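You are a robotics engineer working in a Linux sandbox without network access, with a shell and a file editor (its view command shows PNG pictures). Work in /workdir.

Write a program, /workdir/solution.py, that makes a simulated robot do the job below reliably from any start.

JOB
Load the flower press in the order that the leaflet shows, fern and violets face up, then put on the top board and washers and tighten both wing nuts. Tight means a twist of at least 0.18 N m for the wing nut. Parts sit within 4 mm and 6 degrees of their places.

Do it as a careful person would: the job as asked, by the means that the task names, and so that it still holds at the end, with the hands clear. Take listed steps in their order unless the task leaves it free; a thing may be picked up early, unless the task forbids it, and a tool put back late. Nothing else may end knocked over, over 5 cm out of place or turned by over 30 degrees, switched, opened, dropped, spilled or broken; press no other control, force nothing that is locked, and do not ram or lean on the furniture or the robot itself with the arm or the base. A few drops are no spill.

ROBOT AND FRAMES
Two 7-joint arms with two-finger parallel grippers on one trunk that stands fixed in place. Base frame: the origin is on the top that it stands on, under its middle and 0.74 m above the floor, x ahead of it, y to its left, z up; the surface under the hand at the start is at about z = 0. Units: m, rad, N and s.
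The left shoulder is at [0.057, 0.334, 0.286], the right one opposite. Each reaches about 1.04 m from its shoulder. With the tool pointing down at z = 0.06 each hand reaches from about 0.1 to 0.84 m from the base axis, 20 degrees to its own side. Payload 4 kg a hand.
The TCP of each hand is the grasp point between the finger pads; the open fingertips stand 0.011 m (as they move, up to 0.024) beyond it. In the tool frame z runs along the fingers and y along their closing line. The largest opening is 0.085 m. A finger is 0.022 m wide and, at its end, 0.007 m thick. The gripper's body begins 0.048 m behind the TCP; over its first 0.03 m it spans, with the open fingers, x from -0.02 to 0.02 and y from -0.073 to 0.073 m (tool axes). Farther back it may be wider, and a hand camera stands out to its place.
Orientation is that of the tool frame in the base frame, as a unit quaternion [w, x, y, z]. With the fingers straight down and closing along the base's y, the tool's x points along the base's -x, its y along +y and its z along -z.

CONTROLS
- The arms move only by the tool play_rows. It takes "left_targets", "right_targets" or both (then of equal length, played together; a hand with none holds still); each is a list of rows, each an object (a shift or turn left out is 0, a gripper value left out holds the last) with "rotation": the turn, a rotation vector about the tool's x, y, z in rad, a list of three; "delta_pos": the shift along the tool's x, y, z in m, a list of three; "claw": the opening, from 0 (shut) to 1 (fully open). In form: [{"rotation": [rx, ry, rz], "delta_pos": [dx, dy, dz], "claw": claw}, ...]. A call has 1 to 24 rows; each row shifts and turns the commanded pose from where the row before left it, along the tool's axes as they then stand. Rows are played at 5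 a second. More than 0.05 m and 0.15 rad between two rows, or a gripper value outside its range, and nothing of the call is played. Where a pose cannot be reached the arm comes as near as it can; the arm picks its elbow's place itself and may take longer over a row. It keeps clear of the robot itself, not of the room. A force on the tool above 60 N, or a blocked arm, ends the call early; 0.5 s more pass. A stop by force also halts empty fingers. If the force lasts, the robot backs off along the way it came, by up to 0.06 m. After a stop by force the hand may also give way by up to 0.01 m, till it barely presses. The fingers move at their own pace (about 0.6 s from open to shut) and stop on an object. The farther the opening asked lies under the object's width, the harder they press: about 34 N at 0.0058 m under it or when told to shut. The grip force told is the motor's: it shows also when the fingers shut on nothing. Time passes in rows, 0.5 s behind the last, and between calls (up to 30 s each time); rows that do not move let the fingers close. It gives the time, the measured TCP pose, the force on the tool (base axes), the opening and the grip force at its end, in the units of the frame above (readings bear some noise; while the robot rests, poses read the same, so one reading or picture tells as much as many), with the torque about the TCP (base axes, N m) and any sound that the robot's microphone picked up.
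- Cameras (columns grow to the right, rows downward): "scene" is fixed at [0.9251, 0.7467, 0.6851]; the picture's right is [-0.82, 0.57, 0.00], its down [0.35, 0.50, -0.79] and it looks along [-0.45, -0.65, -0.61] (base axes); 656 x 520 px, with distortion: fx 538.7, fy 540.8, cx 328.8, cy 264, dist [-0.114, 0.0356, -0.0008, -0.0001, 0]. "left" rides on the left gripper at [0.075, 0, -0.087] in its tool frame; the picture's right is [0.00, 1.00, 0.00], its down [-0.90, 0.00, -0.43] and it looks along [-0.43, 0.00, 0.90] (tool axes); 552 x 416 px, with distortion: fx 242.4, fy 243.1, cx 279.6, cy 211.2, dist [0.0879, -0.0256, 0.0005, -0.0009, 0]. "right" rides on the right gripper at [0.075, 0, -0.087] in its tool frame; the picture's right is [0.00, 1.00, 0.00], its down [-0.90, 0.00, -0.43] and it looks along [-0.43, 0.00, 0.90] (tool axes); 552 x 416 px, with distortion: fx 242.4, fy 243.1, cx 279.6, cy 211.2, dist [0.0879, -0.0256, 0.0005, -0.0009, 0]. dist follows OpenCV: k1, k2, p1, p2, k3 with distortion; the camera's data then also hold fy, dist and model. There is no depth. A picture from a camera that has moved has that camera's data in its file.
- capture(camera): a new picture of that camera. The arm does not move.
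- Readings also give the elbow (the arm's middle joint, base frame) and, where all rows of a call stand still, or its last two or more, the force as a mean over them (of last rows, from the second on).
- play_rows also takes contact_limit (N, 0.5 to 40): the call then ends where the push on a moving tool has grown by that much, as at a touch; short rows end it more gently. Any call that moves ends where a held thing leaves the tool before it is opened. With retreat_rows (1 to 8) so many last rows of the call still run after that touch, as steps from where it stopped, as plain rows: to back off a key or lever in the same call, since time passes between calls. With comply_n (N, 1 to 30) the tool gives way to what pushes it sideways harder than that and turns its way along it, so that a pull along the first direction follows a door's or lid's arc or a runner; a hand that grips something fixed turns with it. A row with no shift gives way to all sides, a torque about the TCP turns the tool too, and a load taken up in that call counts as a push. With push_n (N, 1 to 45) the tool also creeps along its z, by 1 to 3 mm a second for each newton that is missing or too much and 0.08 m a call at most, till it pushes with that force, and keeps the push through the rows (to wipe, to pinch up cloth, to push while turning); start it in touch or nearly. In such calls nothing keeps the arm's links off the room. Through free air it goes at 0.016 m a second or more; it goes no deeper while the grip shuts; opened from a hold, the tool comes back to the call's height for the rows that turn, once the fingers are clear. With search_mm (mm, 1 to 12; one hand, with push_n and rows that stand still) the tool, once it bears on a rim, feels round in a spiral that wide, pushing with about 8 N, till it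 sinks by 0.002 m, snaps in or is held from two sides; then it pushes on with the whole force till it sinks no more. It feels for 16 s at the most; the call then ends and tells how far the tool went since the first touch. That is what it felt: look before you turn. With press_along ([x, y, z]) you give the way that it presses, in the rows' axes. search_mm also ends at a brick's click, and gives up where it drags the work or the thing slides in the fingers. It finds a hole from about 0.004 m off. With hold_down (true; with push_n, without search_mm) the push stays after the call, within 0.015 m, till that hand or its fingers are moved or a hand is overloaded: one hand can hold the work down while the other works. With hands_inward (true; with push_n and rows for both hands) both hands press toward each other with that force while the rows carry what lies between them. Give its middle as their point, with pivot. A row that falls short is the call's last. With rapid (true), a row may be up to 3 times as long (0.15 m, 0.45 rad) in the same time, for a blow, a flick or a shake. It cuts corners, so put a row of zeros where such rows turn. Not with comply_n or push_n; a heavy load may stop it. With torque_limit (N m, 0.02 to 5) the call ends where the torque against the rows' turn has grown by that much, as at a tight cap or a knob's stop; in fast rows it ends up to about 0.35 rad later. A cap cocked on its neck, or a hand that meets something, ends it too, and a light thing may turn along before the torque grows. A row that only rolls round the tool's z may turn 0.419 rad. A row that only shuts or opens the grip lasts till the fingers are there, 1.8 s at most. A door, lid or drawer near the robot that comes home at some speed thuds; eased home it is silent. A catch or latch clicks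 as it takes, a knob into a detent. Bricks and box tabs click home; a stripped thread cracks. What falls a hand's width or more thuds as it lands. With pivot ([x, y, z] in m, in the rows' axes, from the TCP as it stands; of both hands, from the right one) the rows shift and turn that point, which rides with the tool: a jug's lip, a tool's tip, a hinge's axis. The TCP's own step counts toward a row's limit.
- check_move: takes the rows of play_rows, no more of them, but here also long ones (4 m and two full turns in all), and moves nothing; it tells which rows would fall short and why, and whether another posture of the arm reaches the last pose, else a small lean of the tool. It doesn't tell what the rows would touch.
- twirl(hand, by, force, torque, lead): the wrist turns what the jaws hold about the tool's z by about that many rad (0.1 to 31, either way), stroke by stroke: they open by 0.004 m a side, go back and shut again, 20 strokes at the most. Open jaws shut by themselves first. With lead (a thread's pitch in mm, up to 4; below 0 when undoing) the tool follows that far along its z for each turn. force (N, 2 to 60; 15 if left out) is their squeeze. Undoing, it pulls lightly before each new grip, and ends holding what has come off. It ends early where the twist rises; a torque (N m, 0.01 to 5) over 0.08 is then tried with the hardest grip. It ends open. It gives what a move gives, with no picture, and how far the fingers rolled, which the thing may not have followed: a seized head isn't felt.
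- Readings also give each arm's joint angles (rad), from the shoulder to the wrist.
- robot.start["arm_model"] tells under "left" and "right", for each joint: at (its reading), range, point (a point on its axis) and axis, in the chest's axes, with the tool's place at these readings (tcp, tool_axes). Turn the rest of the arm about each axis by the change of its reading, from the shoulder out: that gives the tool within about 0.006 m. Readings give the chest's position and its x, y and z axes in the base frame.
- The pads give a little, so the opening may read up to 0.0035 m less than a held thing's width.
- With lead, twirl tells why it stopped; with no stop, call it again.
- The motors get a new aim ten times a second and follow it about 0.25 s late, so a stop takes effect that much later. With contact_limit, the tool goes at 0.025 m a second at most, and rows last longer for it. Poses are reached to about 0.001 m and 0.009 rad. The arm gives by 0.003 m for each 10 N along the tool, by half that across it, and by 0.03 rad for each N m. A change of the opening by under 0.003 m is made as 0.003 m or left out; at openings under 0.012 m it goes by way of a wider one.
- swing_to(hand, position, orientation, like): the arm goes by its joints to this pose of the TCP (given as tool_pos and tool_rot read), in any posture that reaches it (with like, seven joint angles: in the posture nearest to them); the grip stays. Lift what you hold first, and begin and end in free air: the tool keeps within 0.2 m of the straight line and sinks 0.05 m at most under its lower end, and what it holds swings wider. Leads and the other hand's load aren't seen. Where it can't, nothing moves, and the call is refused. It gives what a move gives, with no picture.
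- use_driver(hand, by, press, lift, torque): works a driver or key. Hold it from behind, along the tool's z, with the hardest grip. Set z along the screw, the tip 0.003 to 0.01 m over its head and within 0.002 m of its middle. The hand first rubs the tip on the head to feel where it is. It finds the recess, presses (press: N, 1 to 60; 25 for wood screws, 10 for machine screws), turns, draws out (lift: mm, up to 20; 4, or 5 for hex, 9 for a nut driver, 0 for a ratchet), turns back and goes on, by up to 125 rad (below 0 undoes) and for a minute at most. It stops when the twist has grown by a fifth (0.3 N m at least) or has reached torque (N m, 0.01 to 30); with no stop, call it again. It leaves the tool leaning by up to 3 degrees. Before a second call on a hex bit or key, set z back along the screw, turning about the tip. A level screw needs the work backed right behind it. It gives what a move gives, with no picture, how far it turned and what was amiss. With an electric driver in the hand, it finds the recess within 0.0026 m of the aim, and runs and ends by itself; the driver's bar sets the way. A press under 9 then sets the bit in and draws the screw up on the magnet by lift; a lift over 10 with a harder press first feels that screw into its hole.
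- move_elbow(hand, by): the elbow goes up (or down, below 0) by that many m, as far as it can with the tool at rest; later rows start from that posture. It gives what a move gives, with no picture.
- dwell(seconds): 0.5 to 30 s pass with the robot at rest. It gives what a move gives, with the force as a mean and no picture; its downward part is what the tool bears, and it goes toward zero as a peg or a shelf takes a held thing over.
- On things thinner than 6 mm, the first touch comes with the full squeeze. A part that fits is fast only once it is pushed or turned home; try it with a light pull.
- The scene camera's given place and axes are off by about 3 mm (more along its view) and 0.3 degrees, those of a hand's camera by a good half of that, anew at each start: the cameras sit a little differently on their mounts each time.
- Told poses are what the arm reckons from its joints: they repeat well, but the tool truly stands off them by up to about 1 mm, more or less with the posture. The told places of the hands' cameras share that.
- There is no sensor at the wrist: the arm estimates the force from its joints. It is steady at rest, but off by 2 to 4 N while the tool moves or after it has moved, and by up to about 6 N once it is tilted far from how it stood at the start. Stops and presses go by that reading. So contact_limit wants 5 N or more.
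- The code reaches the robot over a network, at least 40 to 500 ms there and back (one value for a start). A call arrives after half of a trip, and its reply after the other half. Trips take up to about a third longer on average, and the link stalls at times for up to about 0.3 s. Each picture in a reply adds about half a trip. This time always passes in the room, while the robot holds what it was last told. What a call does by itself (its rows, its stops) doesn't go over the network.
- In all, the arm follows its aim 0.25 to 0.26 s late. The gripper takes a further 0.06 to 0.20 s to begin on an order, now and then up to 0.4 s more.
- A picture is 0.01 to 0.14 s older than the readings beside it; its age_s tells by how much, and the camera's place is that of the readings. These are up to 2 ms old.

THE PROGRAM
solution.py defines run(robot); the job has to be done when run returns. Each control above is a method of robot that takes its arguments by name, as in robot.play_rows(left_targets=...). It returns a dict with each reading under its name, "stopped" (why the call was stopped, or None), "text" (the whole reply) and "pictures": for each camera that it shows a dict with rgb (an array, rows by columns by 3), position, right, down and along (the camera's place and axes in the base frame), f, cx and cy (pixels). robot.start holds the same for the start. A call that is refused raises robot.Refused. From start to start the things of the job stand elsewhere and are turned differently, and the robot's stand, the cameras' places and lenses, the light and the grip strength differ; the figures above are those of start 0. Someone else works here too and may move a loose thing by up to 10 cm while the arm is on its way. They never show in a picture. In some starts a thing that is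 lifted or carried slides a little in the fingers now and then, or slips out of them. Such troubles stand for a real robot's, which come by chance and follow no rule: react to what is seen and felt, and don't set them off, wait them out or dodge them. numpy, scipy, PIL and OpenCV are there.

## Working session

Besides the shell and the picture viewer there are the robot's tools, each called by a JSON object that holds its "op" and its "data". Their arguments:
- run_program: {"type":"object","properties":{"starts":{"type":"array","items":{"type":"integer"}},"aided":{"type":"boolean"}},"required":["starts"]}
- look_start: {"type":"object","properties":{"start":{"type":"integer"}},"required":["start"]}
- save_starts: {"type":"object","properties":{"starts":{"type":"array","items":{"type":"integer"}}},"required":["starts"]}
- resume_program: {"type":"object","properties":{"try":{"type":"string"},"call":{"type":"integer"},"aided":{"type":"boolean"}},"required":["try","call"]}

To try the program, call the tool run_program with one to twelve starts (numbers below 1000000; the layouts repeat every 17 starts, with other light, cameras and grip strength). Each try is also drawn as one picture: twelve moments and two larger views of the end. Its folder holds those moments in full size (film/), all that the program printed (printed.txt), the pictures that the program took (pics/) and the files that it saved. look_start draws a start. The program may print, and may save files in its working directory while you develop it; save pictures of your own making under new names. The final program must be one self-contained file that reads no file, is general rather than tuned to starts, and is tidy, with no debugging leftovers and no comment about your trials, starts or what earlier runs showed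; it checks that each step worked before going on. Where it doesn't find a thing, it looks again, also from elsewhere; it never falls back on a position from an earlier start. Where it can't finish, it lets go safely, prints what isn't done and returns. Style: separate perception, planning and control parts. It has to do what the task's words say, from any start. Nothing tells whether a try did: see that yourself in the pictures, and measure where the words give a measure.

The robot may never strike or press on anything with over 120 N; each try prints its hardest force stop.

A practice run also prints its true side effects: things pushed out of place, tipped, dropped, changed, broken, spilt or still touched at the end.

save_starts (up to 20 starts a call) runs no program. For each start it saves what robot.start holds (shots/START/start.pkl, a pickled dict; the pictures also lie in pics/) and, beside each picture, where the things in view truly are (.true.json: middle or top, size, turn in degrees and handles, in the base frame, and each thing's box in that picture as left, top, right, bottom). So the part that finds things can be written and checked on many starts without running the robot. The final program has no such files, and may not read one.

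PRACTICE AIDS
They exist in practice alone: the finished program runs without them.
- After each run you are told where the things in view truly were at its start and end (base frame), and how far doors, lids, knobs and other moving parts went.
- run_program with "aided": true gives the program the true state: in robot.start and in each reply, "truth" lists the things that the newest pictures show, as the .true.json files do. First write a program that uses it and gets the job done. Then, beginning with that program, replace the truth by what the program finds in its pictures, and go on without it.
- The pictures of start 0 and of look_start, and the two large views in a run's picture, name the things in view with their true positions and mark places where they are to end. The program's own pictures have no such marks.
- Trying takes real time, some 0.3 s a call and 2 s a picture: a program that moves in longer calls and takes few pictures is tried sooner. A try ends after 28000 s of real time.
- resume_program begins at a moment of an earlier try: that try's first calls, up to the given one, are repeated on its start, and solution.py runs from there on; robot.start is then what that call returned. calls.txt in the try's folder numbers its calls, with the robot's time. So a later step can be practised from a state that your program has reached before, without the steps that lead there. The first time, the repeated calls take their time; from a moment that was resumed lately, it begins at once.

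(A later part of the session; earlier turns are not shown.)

```bash
cd /workdir; cat src/11_brass.py src/20_planning.py
```

```text
# ======================================================================================
# Perception: the brass parts
# ======================================================================================

def ring(radius, height, count=20):
    angles = np.linspace(0, 2 * np.pi, count, endpoint=False)
    return np.column_stack([radius * np.cos(angles), radius * np.sin(angles), np.full(count, height)])


def wing(side):
    return np.array([(side * out, y * WING_THICKNESS / 2, up) for out, up in WING_OUTLINE for y in (-1, 1)])


# Convex pieces, then both mouths of the bore. A part's own point is the middle of its foot.
BRASS_SHAPES = {"wing nut": [np.vstack([ring(HUB_RADIUS, 0), ring(HUB_RADIUS, HUB_HEIGHT)]), wing(1), wing(-1),
                             ring(NUT_BORE, 0), ring(NUT_BORE, HUB_HEIGHT)],
                "washer": [np.vstack([ring(WASHER_RADIUS, 0, 32), ring(WASHER_RADIUS, WASHER_THICKNESS, 32)]),
                           ring(WASHER_BORE, 0), ring(WASHER_BORE, WASHER_THICKNESS)]}
BRASS_CORNERS = {kind: np.vstack(shape) for kind, shape in BRASS_SHAPES.items()}
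BRASS_MIDDLE = {"wing nut": 0.0085 * UP, "washer": WASHER_THICKNESS / 2 * UP}


def middle_of(part):
    return part.to_world(BRASS_MIDDLE[part.kind])


def brass_evidence(view, distance):
    """For each pixel, from -1 to 1, whether it shows brass: yellower than what is round it, or glaring."""
    window = int(0.02 * view.focal[0] / distance) * 2 + 1
    around = tone_of(cv2.medianBlur(view.rgb.astype(np.uint8), window).astype(np.float32)) - view.cast
    tones = view.tones
    yellow = (tones[..., 1] - 0.40 - 0.5 * np.clip(around[..., 1], 0, 0.45)) / 0.2
    yellow = np.minimum(yellow, np.minimum(tones[..., 0] + 0.1, 0.75 - tones[..., 0]) / 0.1)
    glare = np.minimum((tones[..., 2] - around[..., 2] - 0.45) / 0.15, (view.rgb[..., :2].mean(axis=2) - 200) / 25)
    return np.clip(np.maximum(yellow, glare), -1, 1)


def find_brass(view, leaflet, height=0.012):
    """Places at that height where the view shows a brass thing of about a washer's or a nut's size."""
    distance = (view.eye[2] - height) / max(-view.camera.axes[2, 2], 0.5)
    brass = cv2.morphologyEx((brass_evidence(view, distance) > 0).astype(np.uint8), cv2.MORPH_CLOSE, np.ones((3, 3)))
    count, labels, stats, centres = cv2.connectedComponentsWithStats(brass)
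    plain = view.share("table", "rack", *LAYER_SIZE)
    spots = []
    for label in range(1, count):
        ray = view.ray(centres[label])
        if ray[2] > -0.2 or stats[label, cv2.CC_STAT_AREA] < 10:
            continue
        point = view.eye + ray * (height - view.eye[2]) / ray[2]
        size = view.pixel_size(point)
        area = stats[label, cv2.CC_STAT_AREA] * size ** 2
        length = 2 * cv2.minEnclosingCircle(np.argwhere(labels == label).astype(np.float32))[1] * size
        around = point + np.vstack([ring(0.028, 0), ring(0.04, 0)])
        if (30e-6 < area < 750e-6 and length < 0.055 and in_plain_sight(view, leaflet, point[None])[0]
                and (WORK_AREA[0] < point[:2]).all() and (point[:2] < WORK_AREA[1]).all()):
            kind = "washer" if length < 0.024 else "wing nut"
            score = pixel_values(plain, view.project(around)).mean() * min(1.0, area / 120e-6)
            spots.append(Body(point - BRASS_MIDDLE[kind], np.eye(3), kind, score))
    return spots


class Patch:
    """The enlarged evidence for brass round one point of a view, to compare silhouettes with."""
    ZOOM = 2

    def __init__(self, view, point):
        self.view = view
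        self.scale = view.pixel_size(point) / self.ZOOM
        half = int(0.030 / self.scale)
        self.corner = view.project(point) - half / self.ZOOM
        pixels = self.corner + np.stack(np.meshgrid(*[np.arange(2 * half) / self.ZOOM] * 2), axis=-1)
        evidence = brass_evidence(view, view.camera.to_local(point)[2])
        self.evidence = (pixel_values(evidence, pixels) * view.inside(pixels)).astype(np.float32)
        labels, count = ndimage.label(ndimage.binary_closing(self.evidence > 0, iterations=3))
        nearness = np.exp(-0.5 * ((pixels - view.project(point)) ** 2).sum(axis=-1) * (self.ZOOM * self.scale / 0.008) ** 2)
        self.blob = labels == (1 + np.argmax(ndimage.sum(nearness, labels, range(1, count + 1))) if count else -1)
        self.ray = view.ray(pixels[self.blob].mean(axis=0) if count else view.project(point))

    def silhouette(self, part):
        corners = (self.view.project(part.to_world(BRASS_CORNERS[part.kind])) - self.corner) * self.ZOOM
        *pieces, mouth, far_mouth = np.split(corners.astype(np.float32),
                                             np.cumsum([len(piece) for piece in BRASS_SHAPES[part.kind]])[:-1])
        mask = np.zeros(self.evidence.shape, np.uint8)
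        for piece in pieces:
            cv2.fillConvexPoly(mask, np.int32(16 * cv2.convexHull(piece) + 0.5), 1, shift=4)
        area, opening = cv2.intersectConvexConvex(mouth, far_mouth)
        if area > 4:
            cv2.fillConvexPoly(mask, np.int32(16 * opening + 0.5), 0, shift=4)
        return mask

    def support(self, part):
        """The evidence within the part's silhouette, in square millimetres."""
        return float(np.vdot(self.evidence, self.silhouette(part))) * (1000 * self.scale) ** 2

    def evidence_at(self, points):
        return pixel_values(self.evidence, (self.view.project(points) - self.corner) * self.ZOOM)

    def overlap(self, part):
        mask = self.silhouette(part) > 0
        return (mask & (self.evidence > 0)).sum() / max((mask | self.blob).sum(), 1)


def refine_brass(patches, guess, spread, tries=400):
    """Fits a brass part's silhouettes; spread is how far guess may be off. The score is their overlap."""
    free, middle = spread > 0, BRASS_MIDDLE[guess.kind]

    def posed(values):
        change = np.eye(6)[free].T @ values
        return guess.moved(middle + change[:3], change[3:]).moved(-middle, np.zeros(3))

    def score(values):
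        part = posed(values)
        return sum(patch.support(part) for patch in patches) - 0.7 * ((values / spread[free]) ** 2).sum()

    values = np.zeros(free.sum())
    for size in (1.0, -0.4):
        steps = size * np.minimum(spread, np.repeat([0.0015, 0.15], 3))[free]
        values, _ = climb(score, values, steps, tries // 2)
    part = posed(values)
    part.score = np.mean([patch.overlap(part) for patch in patches])
    return part


def fit_brass(views, point):
    """Tells whether a washer or a wing nut lies near this point, and how, from two or more views."""
    patches = [Patch(view, point) for view in views]
    across = [np.eye(3) - np.outer(patch.ray, patch.ray) for patch in patches]
    level = 0.002 * np.outer(UP, UP)
    middle = np.linalg.solve(sum(across) + level, sum(a @ view.eye for a, view in zip(across, views)) + level @ point)

    def placed(kind, axes):
        return Body(middle - axes @ BRASS_MIDDLE[kind], axes, kind)

    def support(part):
        return sum(patch.support(part) for patch in patches)

    washer = refine_brass(patches, placed("washer", np.eye(3)), np.array([0.005, 0.005, 0.005, 0.05, 0.05, 0]))
    if washer.score > 0.8:
        return washer
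    stances = [Rotation.from_euler("ZXZ", [azimuth, tilt, roll], degrees=True).as_matrix()
               for tilt in (0, 30, 60, 75, 90, 110, 130, 155, 180)
               for azimuth in np.arange(0, 360, 18 / max(np.sin(np.radians(tilt)), 0.05))
               for roll in ((-40, -20, 0, 20, 40) if 50 < tilt < 140 else range(0, 180, 15))]
    guesses = []
    for guess in sorted((placed("wing nut", axes) for axes in stances), key=support, reverse=True)[:60]:
        if len(guesses) < 5 and all(guess.axes[:, 2] @ other.axes[:, 2] < np.cos(0.45) for other in guesses):
            guesses.append(guess)
    loose = np.repeat([0.005, 0.5], 3)
    nut = max((refine_brass(patches, guess, loose, 240) for guess in guesses), key=support)
    if nut.tilt < 0.3:
        nut, loose = placed("wing nut", turn_z(nut.yaw)), loose * [1, 1, 1, 0, 0, 1]
    return max(washer, refine_brass(patches, nut, loose), key=lambda part: part.score)


# ======================================================================================
# Planning: what the arms can reach, what they would touch, and the way between two poses
# ======================================================================================

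UPPER_ARM, FOREARM, HAND_LENGTH = 0.421, 0.3145, 0.3095
REACH_RANGE = (0.262, 0.712)        # shoulder to wrist
WRIST_BEND_RANGE = (0.30, 1.95)
ROLL_OVERRUN = 0.35                 # the elbow's swing adds this much to the last joint's range
ROW_SHIFT, ROW_TURN, ROW_ROLL = 0.045, 0.14, 0.30
SETTLING = 0.0001                   # a stacked layer adds this much less than its thickness
TRAVEL_HEIGHT = 0.115
HIGH_TRAVEL = 0.36


def shoulder(side):
    return np.array([0.058, 0.333 * side, 0.286])


def hand_spheres(gap):
    """Spheres (x, y, z, radius) round the hand in tool axes; the first four are the fingers."""
    tip = fingertip_depth(gap)
    spheres = [(0, s * (gap / 2 + 0.003), tip - back, 0.012) for s in (1, -1) for back in (0.010, 0.030)]
    for s in (1, -1):
        spheres += [(0, s * (gap / 2 + 0.012), -0.035, 0.021), (0, s * (0.036 + 0.2 * gap), -0.062, 0.022),
                    (-0.039, s * 0.012, -0.096, 0.021), (0.060, s * 0.027, -0.153, 0.024)]
    spheres += [(0.080, 0, -0.099, 0.021), (0, 0, -0.100, 0.041), (0, 0, -0.135, 0.041)]
    spheres += [(0, 0, -back, 0.047) for back in (0.18, 0.22, 0.265, HAND_LENGTH)]
    return np.array(spheres)


def reference_posture(side, poses):
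    """Elbow, wrist, reach, wrist bend and hand roll for these poses, with the elbow straight up."""
    axes = tool_axes(poses)
    along = axes[:, :, 2]
    wrist = poses[:, :3] - HAND_LENGTH * along
    reach = np.linalg.norm(wrist - shoulder(side), axis=1)
    out = unit(wrist - shoulder(side))
    span = np.clip(reach, 0.11, UPPER_ARM + FOREARM - 1e-4)
    ahead = (UPPER_ARM ** 2 - FOREARM ** 2 + span ** 2) / (2 * span)
    above = np.sqrt(np.maximum(UPPER_ARM ** 2 - ahead ** 2, 0))
    elbow = shoulder(side) + out * ahead[:, None] + unit(UP - out * out[:, 2:]) * above[:, None]
    forearm = unit(wrist - elbow)
    bend = np.arccos(np.clip(np.sum(forearm * along, axis=1), -1, 1))
    hinge = unit(np.cross(forearm, along))
    roll = side * np.arctan2(-np.sum(np.cross(hinge, axes[:, :, 1]) * along, axis=1),
                             np.sum(hinge * axes[:, :, 1], axis=1))
    return elbow, wrist, reach, bend, roll


def capsule_distance(points, a, b, radius):
    share = np.clip((points - a) @ (b - a) / max((b - a) @ (b - a), 1e-12), 0, 1)
    return np.linalg.norm(points - a - share[..., None] * (b - a), axis=-1) - radius


def box_distance(points, body, half_size):
    excess = np.abs(body.to_local(points)) - half_size
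    return np.linalg.norm(np.maximum(excess, 0), axis=-1) + np.minimum(excess.max(axis=-1), 0)


def leaflet_distance(points, leaflet):
    """Distance to the wedge that the leaning leaflet and its foot take up."""
    on_sheet = leaflet.to_local(points)
    back = -(points - leaflet.position) @ unit(leaflet.axes[:, 2] * [1, 1, 0])
    across = np.abs(on_sheet[..., 0]) - LEAFLET_WIDTH / 2
    profile = np.maximum.reduce([on_sheet[..., 2], on_sheet[..., 1] - LEAFLET_LENGTH, -back, back - 0.195,
                                 points[..., 2] - LEAFLET_LENGTH * np.cos(LEAFLET_LEAN)])
    return np.hypot(np.maximum(across, 0), np.maximum(profile, 0)) + np.minimum(np.maximum(across, profile), 0)


@dataclass
class Layout:
    """What is known of the table, as far as the hands have to keep clear of it."""
    press: Body = None
    leaflet: Body = None
    racks: list = field(default_factory=list)
    layers: list = field(default_factory=list)      # those that still lie about
    stack: list = field(default_factory=list)       # the kinds of those on the press
    pegs: list = field(default_factory=list)        # the tops of the washers' pegs
    floor: float = 0.0                              # the hands stay above this height

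    @property
    def stack_top(self):
        return BASE_SIZE[2] + sum(LAYER_SIZE[kind][2] - SETTLING for kind in self.stack)

    def on_press(self, kind, top, turned=0.0):
        """Where a layer is when it sits over the studs with its top at that height."""
        return Body.level(*self.press.position[:2], top, self.press.yaw + turned, kind)

    def ground_height(self, points, but=None):
        """The height of what lies under these points, but for one layer."""
        boxes = [(rack, RACK_SIZE) for rack in self.racks] + [(self.press, BASE_SIZE)]
        boxes += [(rack.moved([RAILS_MIDDLE + side * RAIL_SPACING / 2, 0, RAIL_TOP - RACK_SIZE[2]], np.zeros(3)),
                   (RAIL_WIDTH, RACK_SIZE[1])) for rack in self.racks for side in (1, -1)]
        boxes += [(layer, LAYER_SIZE[layer.kind]) for layer in self.layers if layer is not but]
        boxes += [(self.on_press(kind, self.stack_top), LAYER_SIZE[kind]) for kind in self.stack[-1:]]
        boxes += [(Body(top, np.eye(3)), (0.011, 0.011)) for top in [*self.pegs, *studs_of(self.press)]]
        height = np.zeros(points.shape[:-1])
        for box, size in boxes:
            over = (np.abs(box.to_local(points)[..., :2]) < np.array(size[:2]) / 2 + 0.0008).all(axis=-1)
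            height = np.maximum(height, over * box.position[2])
        return height


@dataclass
class Planner:
    """Plans for one arm, with the other arm standing still."""
    side: int
    layout: Layout
    other_arm: list = field(default_factory=list)   # capsules (end, end, radius)
    gap: float = MAX_GAP
    load: float = 0.0                               # half the length of a carried layer

    def clearance(self, poses, at_work=False):
        """For each pose, the room that is left beyond the safety margins; negative is too near.

        At work, the fingers are meant to be among the things on the table and are not checked.
        """
        poses = np.atleast_2d(poses)
        spheres = hand_spheres(self.gap)
        if self.load:
            spheres = np.vstack([[(x, 0, 0.012, 0.032) for x in np.linspace(-1, 1, 4) * (self.load - 0.018)],
                                 spheres])
        fingers = 8 if self.load else 4
        hand = poses[:, None, :3] + np.einsum("nij,kj->nki", tool_axes(poses), spheres[:, :3])
        elbow, wrist = reference_posture(self.side, poses)[:2]
        root = shoulder(self.side)
        links = [wrist + share * (elbow - wrist) for share in (0.2, 0.4, 0.6, 0.8, 1.0)]
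        links += [elbow + share * (root - elbow) for share in (0.25, 0.5)]
        points = np.concatenate([hand, np.stack(links, axis=1)], axis=1)
        radii = np.concatenate([spheres[:, 3], np.full(len(links), 0.047)])

        room = np.full(points.shape[:2], np.inf)
        fixed = [(np.array([-0.01, 0, 0.0]), np.array([-0.01, 0, 0.06]), 0.058),
                 (np.array([-0.01, 0, 0.0]), np.array([-0.10, 0, 0.9]), 0.03)]
        for a, b, radius in fixed + self.other_arm:
            room = np.minimum(room, capsule_distance(points, a, b, radius) - 0.012)
        own = np.minimum(capsule_distance(hand, root * [1, 1, 0], root, 0.048),
                         [capsule_distance(h, root, e, 0.047) for h, e in zip(hand, elbow)])
        room[:, :len(spheres)] = np.minimum(room[:, :len(spheres)], own - 0.012)
        if self.layout.leaflet is not None:
            room = np.minimum(room, leaflet_distance(points, self.layout.leaflet) - 0.014)
        low = self.low_things(points) - 0.004
        low[:, :fingers if at_work else fingers - 4] = np.inf
        return (np.minimum(room, low) - radii).min(axis=1)

    def low_things(self, points):
        layout = self.layout
        distance = points[..., 2] - layout.floor
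        for rack in layout.racks:
            distance = np.minimum(distance, box_distance(points, rack, [RACK_SIZE[0] / 2, RACK_SIZE[1] / 2, 0.008]))
        for layer in layout.layers:
            distance = np.minimum(distance, box_distance(points, layer, np.array(LAYER_SIZE[layer.kind]) * [0.5, 0.5, 0]))
        if layout.press is not None:
            distance = np.minimum(distance, box_distance(points, layout.press, [0.098, 0.038, 0.030]))
            for stud in studs_of(layout.press):
                distance = np.minimum(distance, capsule_distance(points, stud - 0.02 * UP, stud, 0.012))
        return distance

    def in_reach(self, poses):
        _, _, reach, bend, _ = reference_posture(self.side, np.atleast_2d(poses))
        return ((reach > REACH_RANGE[0]) & (reach < REACH_RANGE[1])
                & (bend > WRIST_BEND_RANGE[0]) & (bend < WRIST_BEND_RANGE[1]))

    def allows(self, poses, at_work=False):
        """Whether the arm can take all these poses."""
        return bool(self.in_reach(poses).all() and self.clearance(poses, at_work).min() > 0)

    def roll_at(self, pose):
        """The hand's roll at this pose, from 0 to a full turn: the last joint's range."""
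        return reference_posture(self.side, pose[None])[4][0] % (2 * np.pi)

    def effort(self, start, roll, goal):
        """About how many rows it takes from start, where the hand's roll is roll, to goal."""
        goal_roll = self.roll_at(goal)
        cramped = max(0.0, abs(goal_roll - np.pi) - 2.5)
        swing = np.hypot(goal_roll - roll, goal[4] - start[4])
        return max(np.linalg.norm(goal[:3] - start[:3]) / ROW_SHIFT, swing / ROW_TURN) + 25 * cramped

    def passable(self, waypoints, roll, slack):
        poses = path_poses(waypoints, 0.025, 0.15)
        _, _, reach, bend, rolls = reference_posture(self.side, poses)
        rolls = np.unwrap(rolls)
        rolls += 2 * np.pi * np.round((roll - rolls[0]) / (2 * np.pi))
        limit = max(np.pi + ROLL_OVERRUN, abs(rolls[0] - np.pi) + 0.2)
        if np.abs(rolls - np.pi).max() > limit or abs(rolls[-1] - np.pi) > np.pi + ROLL_OVERRUN:
            return False
        if reach.min() < min(REACH_RANGE[0], reach[0]) - 0.005 or reach.max() > max(REACH_RANGE[1], reach[0]) + 0.005:
            return False
        if bend.min() < min(WRIST_BEND_RANGE[0], bend[0]) - 0.05 or bend.max() > WRIST_BEND_RANGE[1] + 0.05:
            return False
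        return self.clearance(poses).min() > slack

    def routes(self, start, roll, goal):
        """Yields free ways from start to goal as lists of waypoints, the quickest first."""
        slack = min(0.0, self.clearance(np.array([start, goal])).min() - 0.001)
        root = shoulder(self.side)
        options = []
        for winding in (-1, 0, 1):
            end = goal.copy()
            end[3] = start[3] + wrap(goal[3] - start[3]) + 2 * np.pi * winding
            bearing = [np.arctan2(*(pose[:2] - root[:2])[::-1]) for pose in (start, end)]
            end_roll = roll + self.side * (end[3] - start[3] - wrap(bearing[1] - bearing[0]))
            if abs(end_roll - np.pi) > np.pi + 1.6:
                continue
            cramped = 25 * max(0.0, abs(end_roll - np.pi) - 2.5)
            ways = [[]]
            for height in (TRAVEL_HEIGHT, 0.2, HIGH_TRAVEL):
                ways.append([raised(pose, max(0.0, height - pose[2])) for pose in (start, end)])
            level = max(start[2], end[2], TRAVEL_HEIGHT)
            for x, y, z in itertools.product((0.3, 0.42, 0.55), (-0.36, -0.18, 0.0, 0.18, 0.36), (level, HIGH_TRAVEL)):
                if np.hypot(x - root[0], y - root[1]) < 0.66:
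                    early, late = np.array([x, y, z, start[3], 0, 0]), np.array([x, y, z, end[3], 0, 0])
                    ways += [[(early + late) / 2], [early], [late], [early, late]]
                    ways.append([raised(start, z - start[2]), (early + late) / 2, raised(end, z - end[2])])
            options += [(path_rows([start, *way, end]) + cramped + 2 * len(way), [start, *way, end]) for way in ways]
        for _, waypoints in sorted(options, key=lambda option: option[0]):
            if self.passable(waypoints, roll, slack):
                yield waypoints[1:]


def studs_of(press):
    """The tops of both studs; the press's own point is the middle of its base's top."""
    return press.to_world([[s * STUD_OFFSET, 0, STUD_TOP - BASE_SIZE[2]] for s in (-1, 1)])


def leg_rows(a, b, shift=ROW_SHIFT, swing=ROW_TURN):
    tilting = np.abs(b[4:] - a[4:]).sum()
    return max(np.linalg.norm(b[:3] - a[:3]) / shift, np.hypot(b[3] - a[3], tilting) / swing)


def path_rows(waypoints):
    return sum(leg_rows(a, b) for a, b in zip(waypoints, waypoints[1:]))


def path_poses(waypoints, shift=ROW_SHIFT, swing=ROW_TURN):
    """The waypoints with evenly spaced poses between them."""
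    poses = [waypoints[0][None]]
    for a, b in zip(waypoints, waypoints[1:]):
        steps = int(np.ceil(leg_rows(a, b, shift, swing) - 1e-6))
        poses.append(np.linspace(a, b, steps + 1)[1:])
    return np.vstack(poses)


def viewpoint(target, distance, yaw, pitch):
    """The tool pose at which the hand's camera looks at target from that distance."""
    pose = np.array([0, 0, 0, yaw, pitch, 0.0])
    return shifted(pose, target - tool_axes(pose) @ (CAMERA_OFFSET + distance * CAMERA_AXIS))
```

```bash
cd /workdir; cat src/21_grasps.py src/30_control.py
```

```text
# ======================================================================================
# Planning: grasps and places to set things down
# ======================================================================================

POINTING_DOWN = np.diag([-1.0, 1.0, -1.0])
TIP_CLEARANCE = 0.0003
PITCH_RANGE = np.radians([-42, 60])     # beyond it the hand's body or camera would meet the table
SELF_RIGHTING = np.radians(24)          # a nut that is let go within this of upright stands up


@dataclass
class Grasp:
    pose: np.ndarray
    width: float
    opening: float
    cost: float = 0.0
    feel: bool = False                  # whether the fingertips have to find the ground by touch


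def fingertip_points(*gaps):
    """Points on the lower edges of both fingers at these openings, in tool axes."""
    return np.array([(x, side * (gap / 2 + out), fingertip_depth(gap) - back) for gap in gaps for side in (1, -1)
                     for x in (-PAD_HALF_WIDTH, 0, PAD_HALF_WIDTH)
                     for out, back in ((0, 0), (0.007, 0), (0, 0.012), (0.010, 0.012), (0.013, 0.025))])


def clear_of_ground(grasp, layout, but=None):
    """Lifts a grasp till the fingers, open or shut, are above the ground. Returns by how much."""
    points = tool_frame(grasp.pose).to_world(fingertip_points(*np.linspace(grasp.width, grasp.opening, 3)))
    room = (points[:, 2] - layout.ground_height(points, but)).min() - TIP_CLEARANCE
    grasp.pose, grasp.feel = raised(grasp.pose, max(0.0, -room)), room < 0.001
    return max(0.0, -room)


def flat_grasps(thing, width, underside, offsets, yaws, layout):
    """Grasps across a flat thing, with the fingertips a little under it where there is room."""
    grasps = []
    for yaw, offset, spare in itertools.product(yaws, offsets, (0.016, 0.008)):
        frame = thing.moved(np.zeros(3), yaw * UP)
        depth = underside + 0.0045 - fingertip_depth(width)
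        grasp = Grasp(tool_pose(frame.to_world([-offset, 0, -depth]), frame.axes @ POINTING_DOWN), width, width + spare)
        lift = clear_of_ground(grasp, layout, thing)
        grasp.cost = 4000 * lift + 500 * abs(offset - offsets[0]) + 8 * (spare < 0.01)
        if lift < 0.0045 + max(underside, WASHER_THICKNESS) - 0.0009:
            grasps.append(grasp)
    return grasps


def layer_grasps(layer, layout):
    """The top board is taken a little off its middle, so that the camera sees its end."""
    length, width, thickness = LAYER_SIZE[layer.kind]
    offsets = (length - LAYER_SIZE["vent card"][0]) / 2 + np.array([0, 0.015, 0.03])
    return flat_grasps(layer, width, thickness, offsets, (0, np.pi), layout)


def washer_grasps(washer, layout):
    return flat_grasps(washer, 2 * WASHER_RADIUS, 0.0, [0.0], np.radians(np.arange(0, 360, 15)), layout)


def upright_pitch(held):
    """The tool's pitch at which a nut that is held like this stands upright."""
    return np.arctan2(held.axes[0, 2], -held.axes[2, 2])


def nut_grasps(nut, layout):
    """Grasps on both wing tips. For a lying nut the hand leans the way that helps to stand it up."""
    tips = nut.to_world([[side * NUT_SPAN / 2, 0, WING_TIP_HEIGHT] for side in (1, -1)])
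    slope = np.arcsin(nut.axes[2, 0])
    upright, grasps = nut.tilt < 0.1, []
    pitches = np.radians(np.arange(-20, 21, 10) if upright else np.arange(-40, 51, 5))
    for side, pitch, offset in itertools.product((1, -1), pitches, [0.0] if upright else np.arange(-8, 9, 2) / 1000):
        axes = turn_z(nut.yaw - side * np.pi / 2) @ turn([side * (slope - np.clip(slope, -0.35, 0.35)), 0, 0])
        axes = axes @ tool_axes([0, 0, 0, 0, pitch, 0])
        width = abs((tips[0] - tips[1]) @ axes[:, 1])
        grasp = Grasp(tool_pose(tips.mean(axis=0) - axes @ [offset, 0, fingertip_depth(width) - 0.009], axes),
                      width, width + 0.013)
        clear_of_ground(grasp, layout)
        frame = tool_frame(grasp.pose)
        on_pads = frame.to_local(tips)
        margin = min((fingertip_depth(width) - on_pads[:, 2]).min(), PAD_HALF_WIDTH - np.abs(on_pads[:, 0]).max())
        needed = upright_pitch(nut.seen_from(frame))
        left_over = abs(needed - np.clip(needed, *PITCH_RANGE))
        if margin > 0.0002:
            grasp.cost = (150 * abs(needed) if upright else 60 * left_over + 60 * (left_over > SELF_RIGHTING))
            grasp.cost += 60 * max(0.0, 1 - margin / 0.004) ** 2 + 500 * abs(offset)
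            grasps.append(grasp)
    return grasps


def resting(pose, held, gap, layout):
    """This pose, lowered or lifted till the held thing or the fingers just clear the ground."""
    frame = tool_frame(pose)
    points = np.vstack([frame.to_world(fingertip_points(gap, gap + 0.012)), corners_of(held.carried_by(frame))])
    return raised(pose, TIP_CLEARANCE - (points[:, 2] - layout.ground_height(points)).min())


def free_spots(layout, others):
    """Places on the racks' plates, between the rails, that are clear of the layers and of these points."""
    spots = [rack.to_world([RAILS_MIDDLE, y, 0]) for rack in layout.racks for y in (-0.10, -0.035, 0.035, 0.10)]
    taken = [layer.position for layer in layout.layers] + list(others)
    return [spot for spot in spots if all(np.linalg.norm(spot - point) > 0.06 for point in taken)]


def nut_set_downs(held, gap, spots, layout):
    """(cost, pose) of ways to stand a held nut up, or else to lay it on its side for a better grasp."""
    needed = upright_pitch(held)
    reached = np.clip(needed, *PITCH_RANGE)
    pitches = [(60 * abs(needed - pitch), pitch) for pitch in reached - np.sign(needed) * np.radians([0, 5, 10, 15])
               if abs(needed - pitch) < SELF_RIGHTING]
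    pitches += [(100, needed - np.sign(needed) * np.pi / 2)] if abs(needed) > 0.8 else []
    options = []
    for (cost, pitch), yaw, spot in itertools.product(pitches, np.radians(np.arange(0, 360, 20)), spots):
        pose = np.array([0, 0, 0, yaw, pitch, 0])
        pose = resting(shifted(pose, spot - tool_axes(pose) @ held.to_world(BRASS_MIDDLE["wing nut"])), held, gap, layout)
        fall = corners_of(held.carried_by(tool_frame(pose)))[:, 2].min() - spot[2]
        options.append((cost + 3000 * fall, pose))
    return options


def look_pairs(grasp_pose):
    """Pairs of poses for two views of what lies at a grasp, the second of them straight behind the grasp."""
    axes = tool_axes(grasp_pose)
    behind = shifted(grasp_pose, -0.065 * axes[:, 2])
    shifts = [axes @ shift for shift in ([-0.07, 0, -0.005], [-0.045, 0.06, -0.005], [-0.045, -0.06, -0.005])]
    return [[shifted(behind, [*shift[:2], max(shift[2], 0.0)]), behind] for shift in shifts]


def press_lookout(press, yaw, aside=0.0):
    """A pose from which the hand sees one end and both sides of the press base.

    With a layer in the fingers, the hand has to stand higher and aside.
    """
    back, height = (0.0, 0.18) if aside else (0.058, 0.115)
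    place = press.position - back * heading(yaw) + aside * heading(yaw + np.pi / 2)
    return np.array([place[0], place[1], height, yaw, 0, 0])


def holding_grasps(layout, stud):
    """Grasps across the top board at the far end from a stud, with the hand leaning away from it."""
    away = unit((layout.press.position - stud) * [1, 1, 0])
    width, grasps = LAYER_SIZE["top board"][1], []
    for turned, lean, along in itertools.product((0, np.pi), np.radians([35, 28, 21, 14]), (0.084, 0.068)):
        yaw = layout.press.yaw + turned
        pose = np.array([0, 0, 0, yaw, lean * np.sign(heading(yaw) @ away), 0])
        pad = (layout.press.position + along * away) * [1, 1, 0] + (layout.stack_top - 0.006) * UP
        pose = shifted(pose, pad - tool_axes(pose)[:, 2] * (fingertip_depth(width) - 0.006))
        grasps.append(Grasp(pose, width, width + 0.02, 30 * abs(lean - 0.55) + 300 * (0.084 - along)))
    return grasps


def turning_sweep(side, stud):
    """Capsules round an arm that turns a nut on this stud."""
    pose = np.array([*(stud + 0.012 * UP), 0, 0, 0])
    elbow, wrist = (joint[0] for joint in reference_posture(side, pose[None])[:2])
    return [(stud + 0.05 * UP, stud + 0.09 * UP, 0.065), (stud + 0.11 * UP, stud + 0.17 * UP, 0.101),
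            (stud, wrist, 0.047), (wrist, elbow, 0.047), (elbow, shoulder(side), 0.047)]


# ======================================================================================
# Control: the arms
# ======================================================================================

MAX_ROWS = 24
TOUCH_FORCE = 7.0
PARK_BEARING, PARK_DISTANCE = 0.8, 0.38


class NoWay(Trouble):
    """The arm cannot get to a pose; it has not moved."""


def rows_along(poses):
    """Rows for play_rows that lead through these poses."""
    axes = tool_axes(poses)
    return [{"delta_pos": (axes[i].T @ (poses[i + 1, :3] - poses[i, :3])).tolist(),
             "rotation": Rotation.from_matrix(axes[i].T @ axes[i + 1]).as_rotvec().tolist()}
            for i in range(len(poses) - 1)]


class Arm:
    """One arm with its camera. Rows are relative to the commanded pose, so that pose is tracked here."""

    def __init__(self, robot, name, readings, layout):
        self.robot, self.name, self.readings, self.layout = robot, name, readings, layout
        self.side = SIDES[name]
        self.command = np.zeros(6)
        self.command = self.pose
        self.tool_in_camera = self.frame.seen_from(View(robot.start["pictures"][name]).camera)
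        self.mount = np.zeros(6)        # how the camera sits off its told place
        self.held = None                # what the fingers hold, in tool axes
        self.parked = False
        self.other = None

    def reading(self, name):
        return self.readings[f"{self.name}_{name}"]

    @property
    def pose(self):
        w, x, y, z = self.reading("tool_rot")
        return tool_pose(self.reading("tool_pos"), Rotation.from_quat([x, y, z, w]).as_matrix(), self.command[3])

    @property
    def frame(self):
        return tool_frame(self.pose)

    @property
    def gap(self):
        return self.reading("finger_gap")

    @property
    def roll(self):
        return np.pi - self.reading("joint angles")[6]

    def capsules(self):
        """The arm as it stands, for the other arm to keep clear of."""
        frame, root, spheres = self.frame, shoulder(self.side), hand_spheres(self.gap)[:-4]
        elbow, wrist = np.array(self.reading("elbow")), frame.to_world([0, 0, -HAND_LENGTH])
        links = [(root * [1, 1, 0], root, 0.048), (root, elbow, 0.047), (elbow, wrist, 0.047),
                 (wrist, frame.to_world([0, 0, -0.17]), 0.047)]
        return links + [(at, at, radius) for at, radius in zip(frame.to_world(spheres[:, :3]), spheres[:, 3])]

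    def planner(self, gap=None, alone=False):
        """A planner for this arm; alone, it assumes that the other arm gets out of the way."""
        others = self.other.capsules()
        load = LAYER_SIZE[self.held.kind][0] / 2 if self.held and self.held.kind in LAYER_SIZE else 0.0
        return Planner(self.side, self.layout, others[:1] if alone else others, gap or self.gap, load)

    def look(self):
        view = View(self.robot.capture(camera=self.name)["pictures"][self.name])
        view.tool = self.tool_in_camera.carried_by(view.camera)
        view.camera = view.camera.moved(self.mount[:3], self.mount[3:])
        return view.behind(*(view.tool.to_world(part) for part in finger_parts(self.gap)))

    def call(self, control, **arguments):
        try:
            reply = getattr(self.robot, control)(**arguments)
        except self.robot.Refused as refusal:
            raise NoWay(f"the {self.name} arm refused {control}: {refusal}") from refusal
        self.readings.update(reply)
        if self.held and "left the tool" in (reply["stopped"] or ""):
            kind, self.held, self.command = self.held.kind, None, self.pose
            raise Trouble(f"the {kind} slipped out of the {self.name} hand")
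        return reply

    def play(self, rows, **options):
        return self.call("play_rows", **{f"{self.name}_targets": rows}, **options)

    def move(self, waypoints, gap=None, step=ROW_SHIFT, **options):
        """Moves along straight legs. Returns why the move was stopped, or None."""
        self.parked = False
        poses = path_poses([self.command, *waypoints], step)
        if len(poses) == 1:
            poses = np.array([self.command, waypoints[-1]])
        rows = rows_along(poses)
        if gap is not None:
            rows[0]["claw"] = gap / MAX_GAP
        for first in range(0, len(rows), MAX_ROWS):
            stopped = self.play(rows[first:first + MAX_ROWS], **options)["stopped"]
            self.command = poses[min(first + MAX_ROWS, len(rows))].copy()
            error = self.pose - self.command
            if stopped or np.linalg.norm(error[:3]) > 0.012 or np.abs(error[3:]).max() > 0.06:
                self.command = self.pose
                return stopped or "it fell short"
        self.command += error * np.repeat([0.9 if np.linalg.norm(error[:3]) > 0.0015 else 0.3, 0.3], 3)
        return None

    def near(self, pose):
        """The same pose with its yaw on the hand's present turn."""
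        return np.array([*pose[:3], self.command[3] + wrap(pose[3] - self.command[3]), *pose[4:]])

    def go(self, *poses, gap=None, **options):
        """Goes straight through these nearby poses."""
        stopped = self.move([self.near(pose) for pose in poses], gap, **options)
        if stopped:
            raise Trouble(f"the {self.name} arm was stopped: {stopped}")

    def rise(self, height, gap=None):
        self.go(raised(self.command, height), gap=gap)

    def settle(self, pose):
        """Goes to a nearby pose as exactly as the arm can."""
        for _ in range(3):
            self.go(pose)
            error = self.pose - self.near(pose)
            if np.linalg.norm(error[:2]) < 0.0005 and abs(error[3]) < 0.006:
                break

    def lower(self, pose, step=0.005):
        """Goes down to a nearby pose, but stops at a touch. Returns how far above that pose it is."""
        self.move([self.near(pose)], step=step, contact_limit=TOUCH_FORCE)
        return self.pose[2] - pose[2]

    def can_follow(self, waypoints):
        """Asks the robot whether the arm would get along this way."""
        coarseness = max(1.0, path_rows([self.command, *waypoints]) / 18)
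        poses = path_poses([self.command, *waypoints], ROW_SHIFT * coarseness, ROW_TURN * coarseness)
        return len(poses) == 1 or "every row is in reach" in self.robot.check_move(
            **{f"{self.name}_targets": rows_along(poses)})["text"]

    def travel(self, goal, gap=None):
        """Goes to goal by a free way."""
        self.lift_elbow()
        planner = self.planner(max(self.gap, gap or 0.0))
        for waypoints in itertools.islice(planner.routes(self.command, self.roll, goal), 6):
            if self.can_follow(waypoints):
                stopped = self.move(waypoints, gap)
                if stopped:
                    raise Trouble(f"the {self.name} arm was stopped: {stopped}")
                return
        raise NoWay(f"the {self.name} arm finds no free way")

    def lift_elbow(self):
        """Brings a sagging elbow back up, where the planner takes it to be."""
        sag = reference_posture(self.side, self.pose[None])[0][0, 2] - self.reading("elbow")[2]
        if sag > 0.06 and self.pose[2] > 0.08:
            self.call("move_elbow", hand=self.name, by=float(sag - 0.01))
            self.command = self.pose

    def park(self):
        """Takes the hand up and aside, out of the other hand's way and of the scene camera's view."""
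        if self.parked:
            return
        bearing = self.side * PARK_BEARING
        place = (shoulder(self.side) + PARK_DISTANCE * heading(bearing)) * [1, 1, 0] + HIGH_TRAVEL * UP
        for roll in (np.clip(self.roll, 2.0, 2 * np.pi - 2.0), np.pi, self.roll):
            try:
                self.travel(np.array([*place, bearing + self.side * roll, 0, 0]))
                self.parked = True
                return
            except NoWay:
                continue
        raise NoWay(f"the {self.name} arm cannot get out of the way")

    def set_gap(self, gap):
        self.play([{"claw": gap / MAX_GAP}])

    def close_on(self, grasp):
        """Goes down to a grasp from just above it and shuts the fingers."""
        pose = grasp.pose
        self.go(raised(pose, 0.022), gap=grasp.opening)
        self.settle(raised(pose, 0.022))
        blocked = self.lower(raised(pose, 0.003 * grasp.feel)) > 0.003
        if grasp.feel and not blocked:
            retracted = (fingertip_depth(grasp.width) - fingertip_depth(self.gap)) * np.cos(pose[4])
            height = self.lower(raised(pose, -retracted - 0.004), step=0.0012) - 0.004
            pose = raised(pose, np.clip(height, -0.002, 0.003))
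            self.rise(0.008)
            self.settle(raised(pose, 0.003))
            self.go(pose)
        if not blocked:
            self.play([{"claw": 0.0}])
            self.play([{}, {}])
        if blocked or abs(self.gap - grasp.width) > 0.004:
            self.set_gap(grasp.opening)
            self.rise(0.05)
            raise Trouble("the fingers met something" if blocked else "the fingers did not shut on it squarely")

    def let_go(self, spare=0.014):
        self.held = None
        self.set_gap(min(MAX_GAP, self.gap + spare))
        self.play([{}])


@dataclass(eq=False)
class Option:
    """One way to do a step. It begins at the first of the free poses and goes on to those at the work."""
    arm: Arm
    free: list
    work: list = field(default_factory=list)
    cost: float = 0.0
    gap: float = None
    detail: object = None


def ranked(options, together=False, keep_off=()):
    """Yields the options that the arms can do, the best first."""
    @cache
    def planner(arm, gap):
        made = arm.planner(gap, alone=not together)
        made.other_arm += keep_off
        return made

    def price(option):
        arm = option.arm
        poses = option.free + option.work
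        reach = reference_posture(arm.side, poses[-1][None])[2][0]
        return (option.cost + planner(arm, option.gap).effort(arm.command, arm.roll, poses[0])
                + 400 * max(0.0, reach - 0.66, 0.32 - reach) + 15 * (arm.parked and not arm.other.parked))

    for option in sorted(options, key=price):
        checks = planner(option.arm, option.gap)
        if all(checks.allows(np.array(poses), poses is option.work) for poses in (option.free, option.work) if poses):
            yield option


def begin(options, together=False):
    """Takes an arm to the beginning of the first of these options that it can get to, and returns that one.

    The other arm is parked first, unless the two are to work together.
    """
    for option in itertools.islice(options, 10):
        try:
            if not together:
                option.arm.other.park()
            option.arm.travel(option.free[0], option.gap)
            return option
        except NoWay:
            continue
    raise NoWay("no arm can get there")
```

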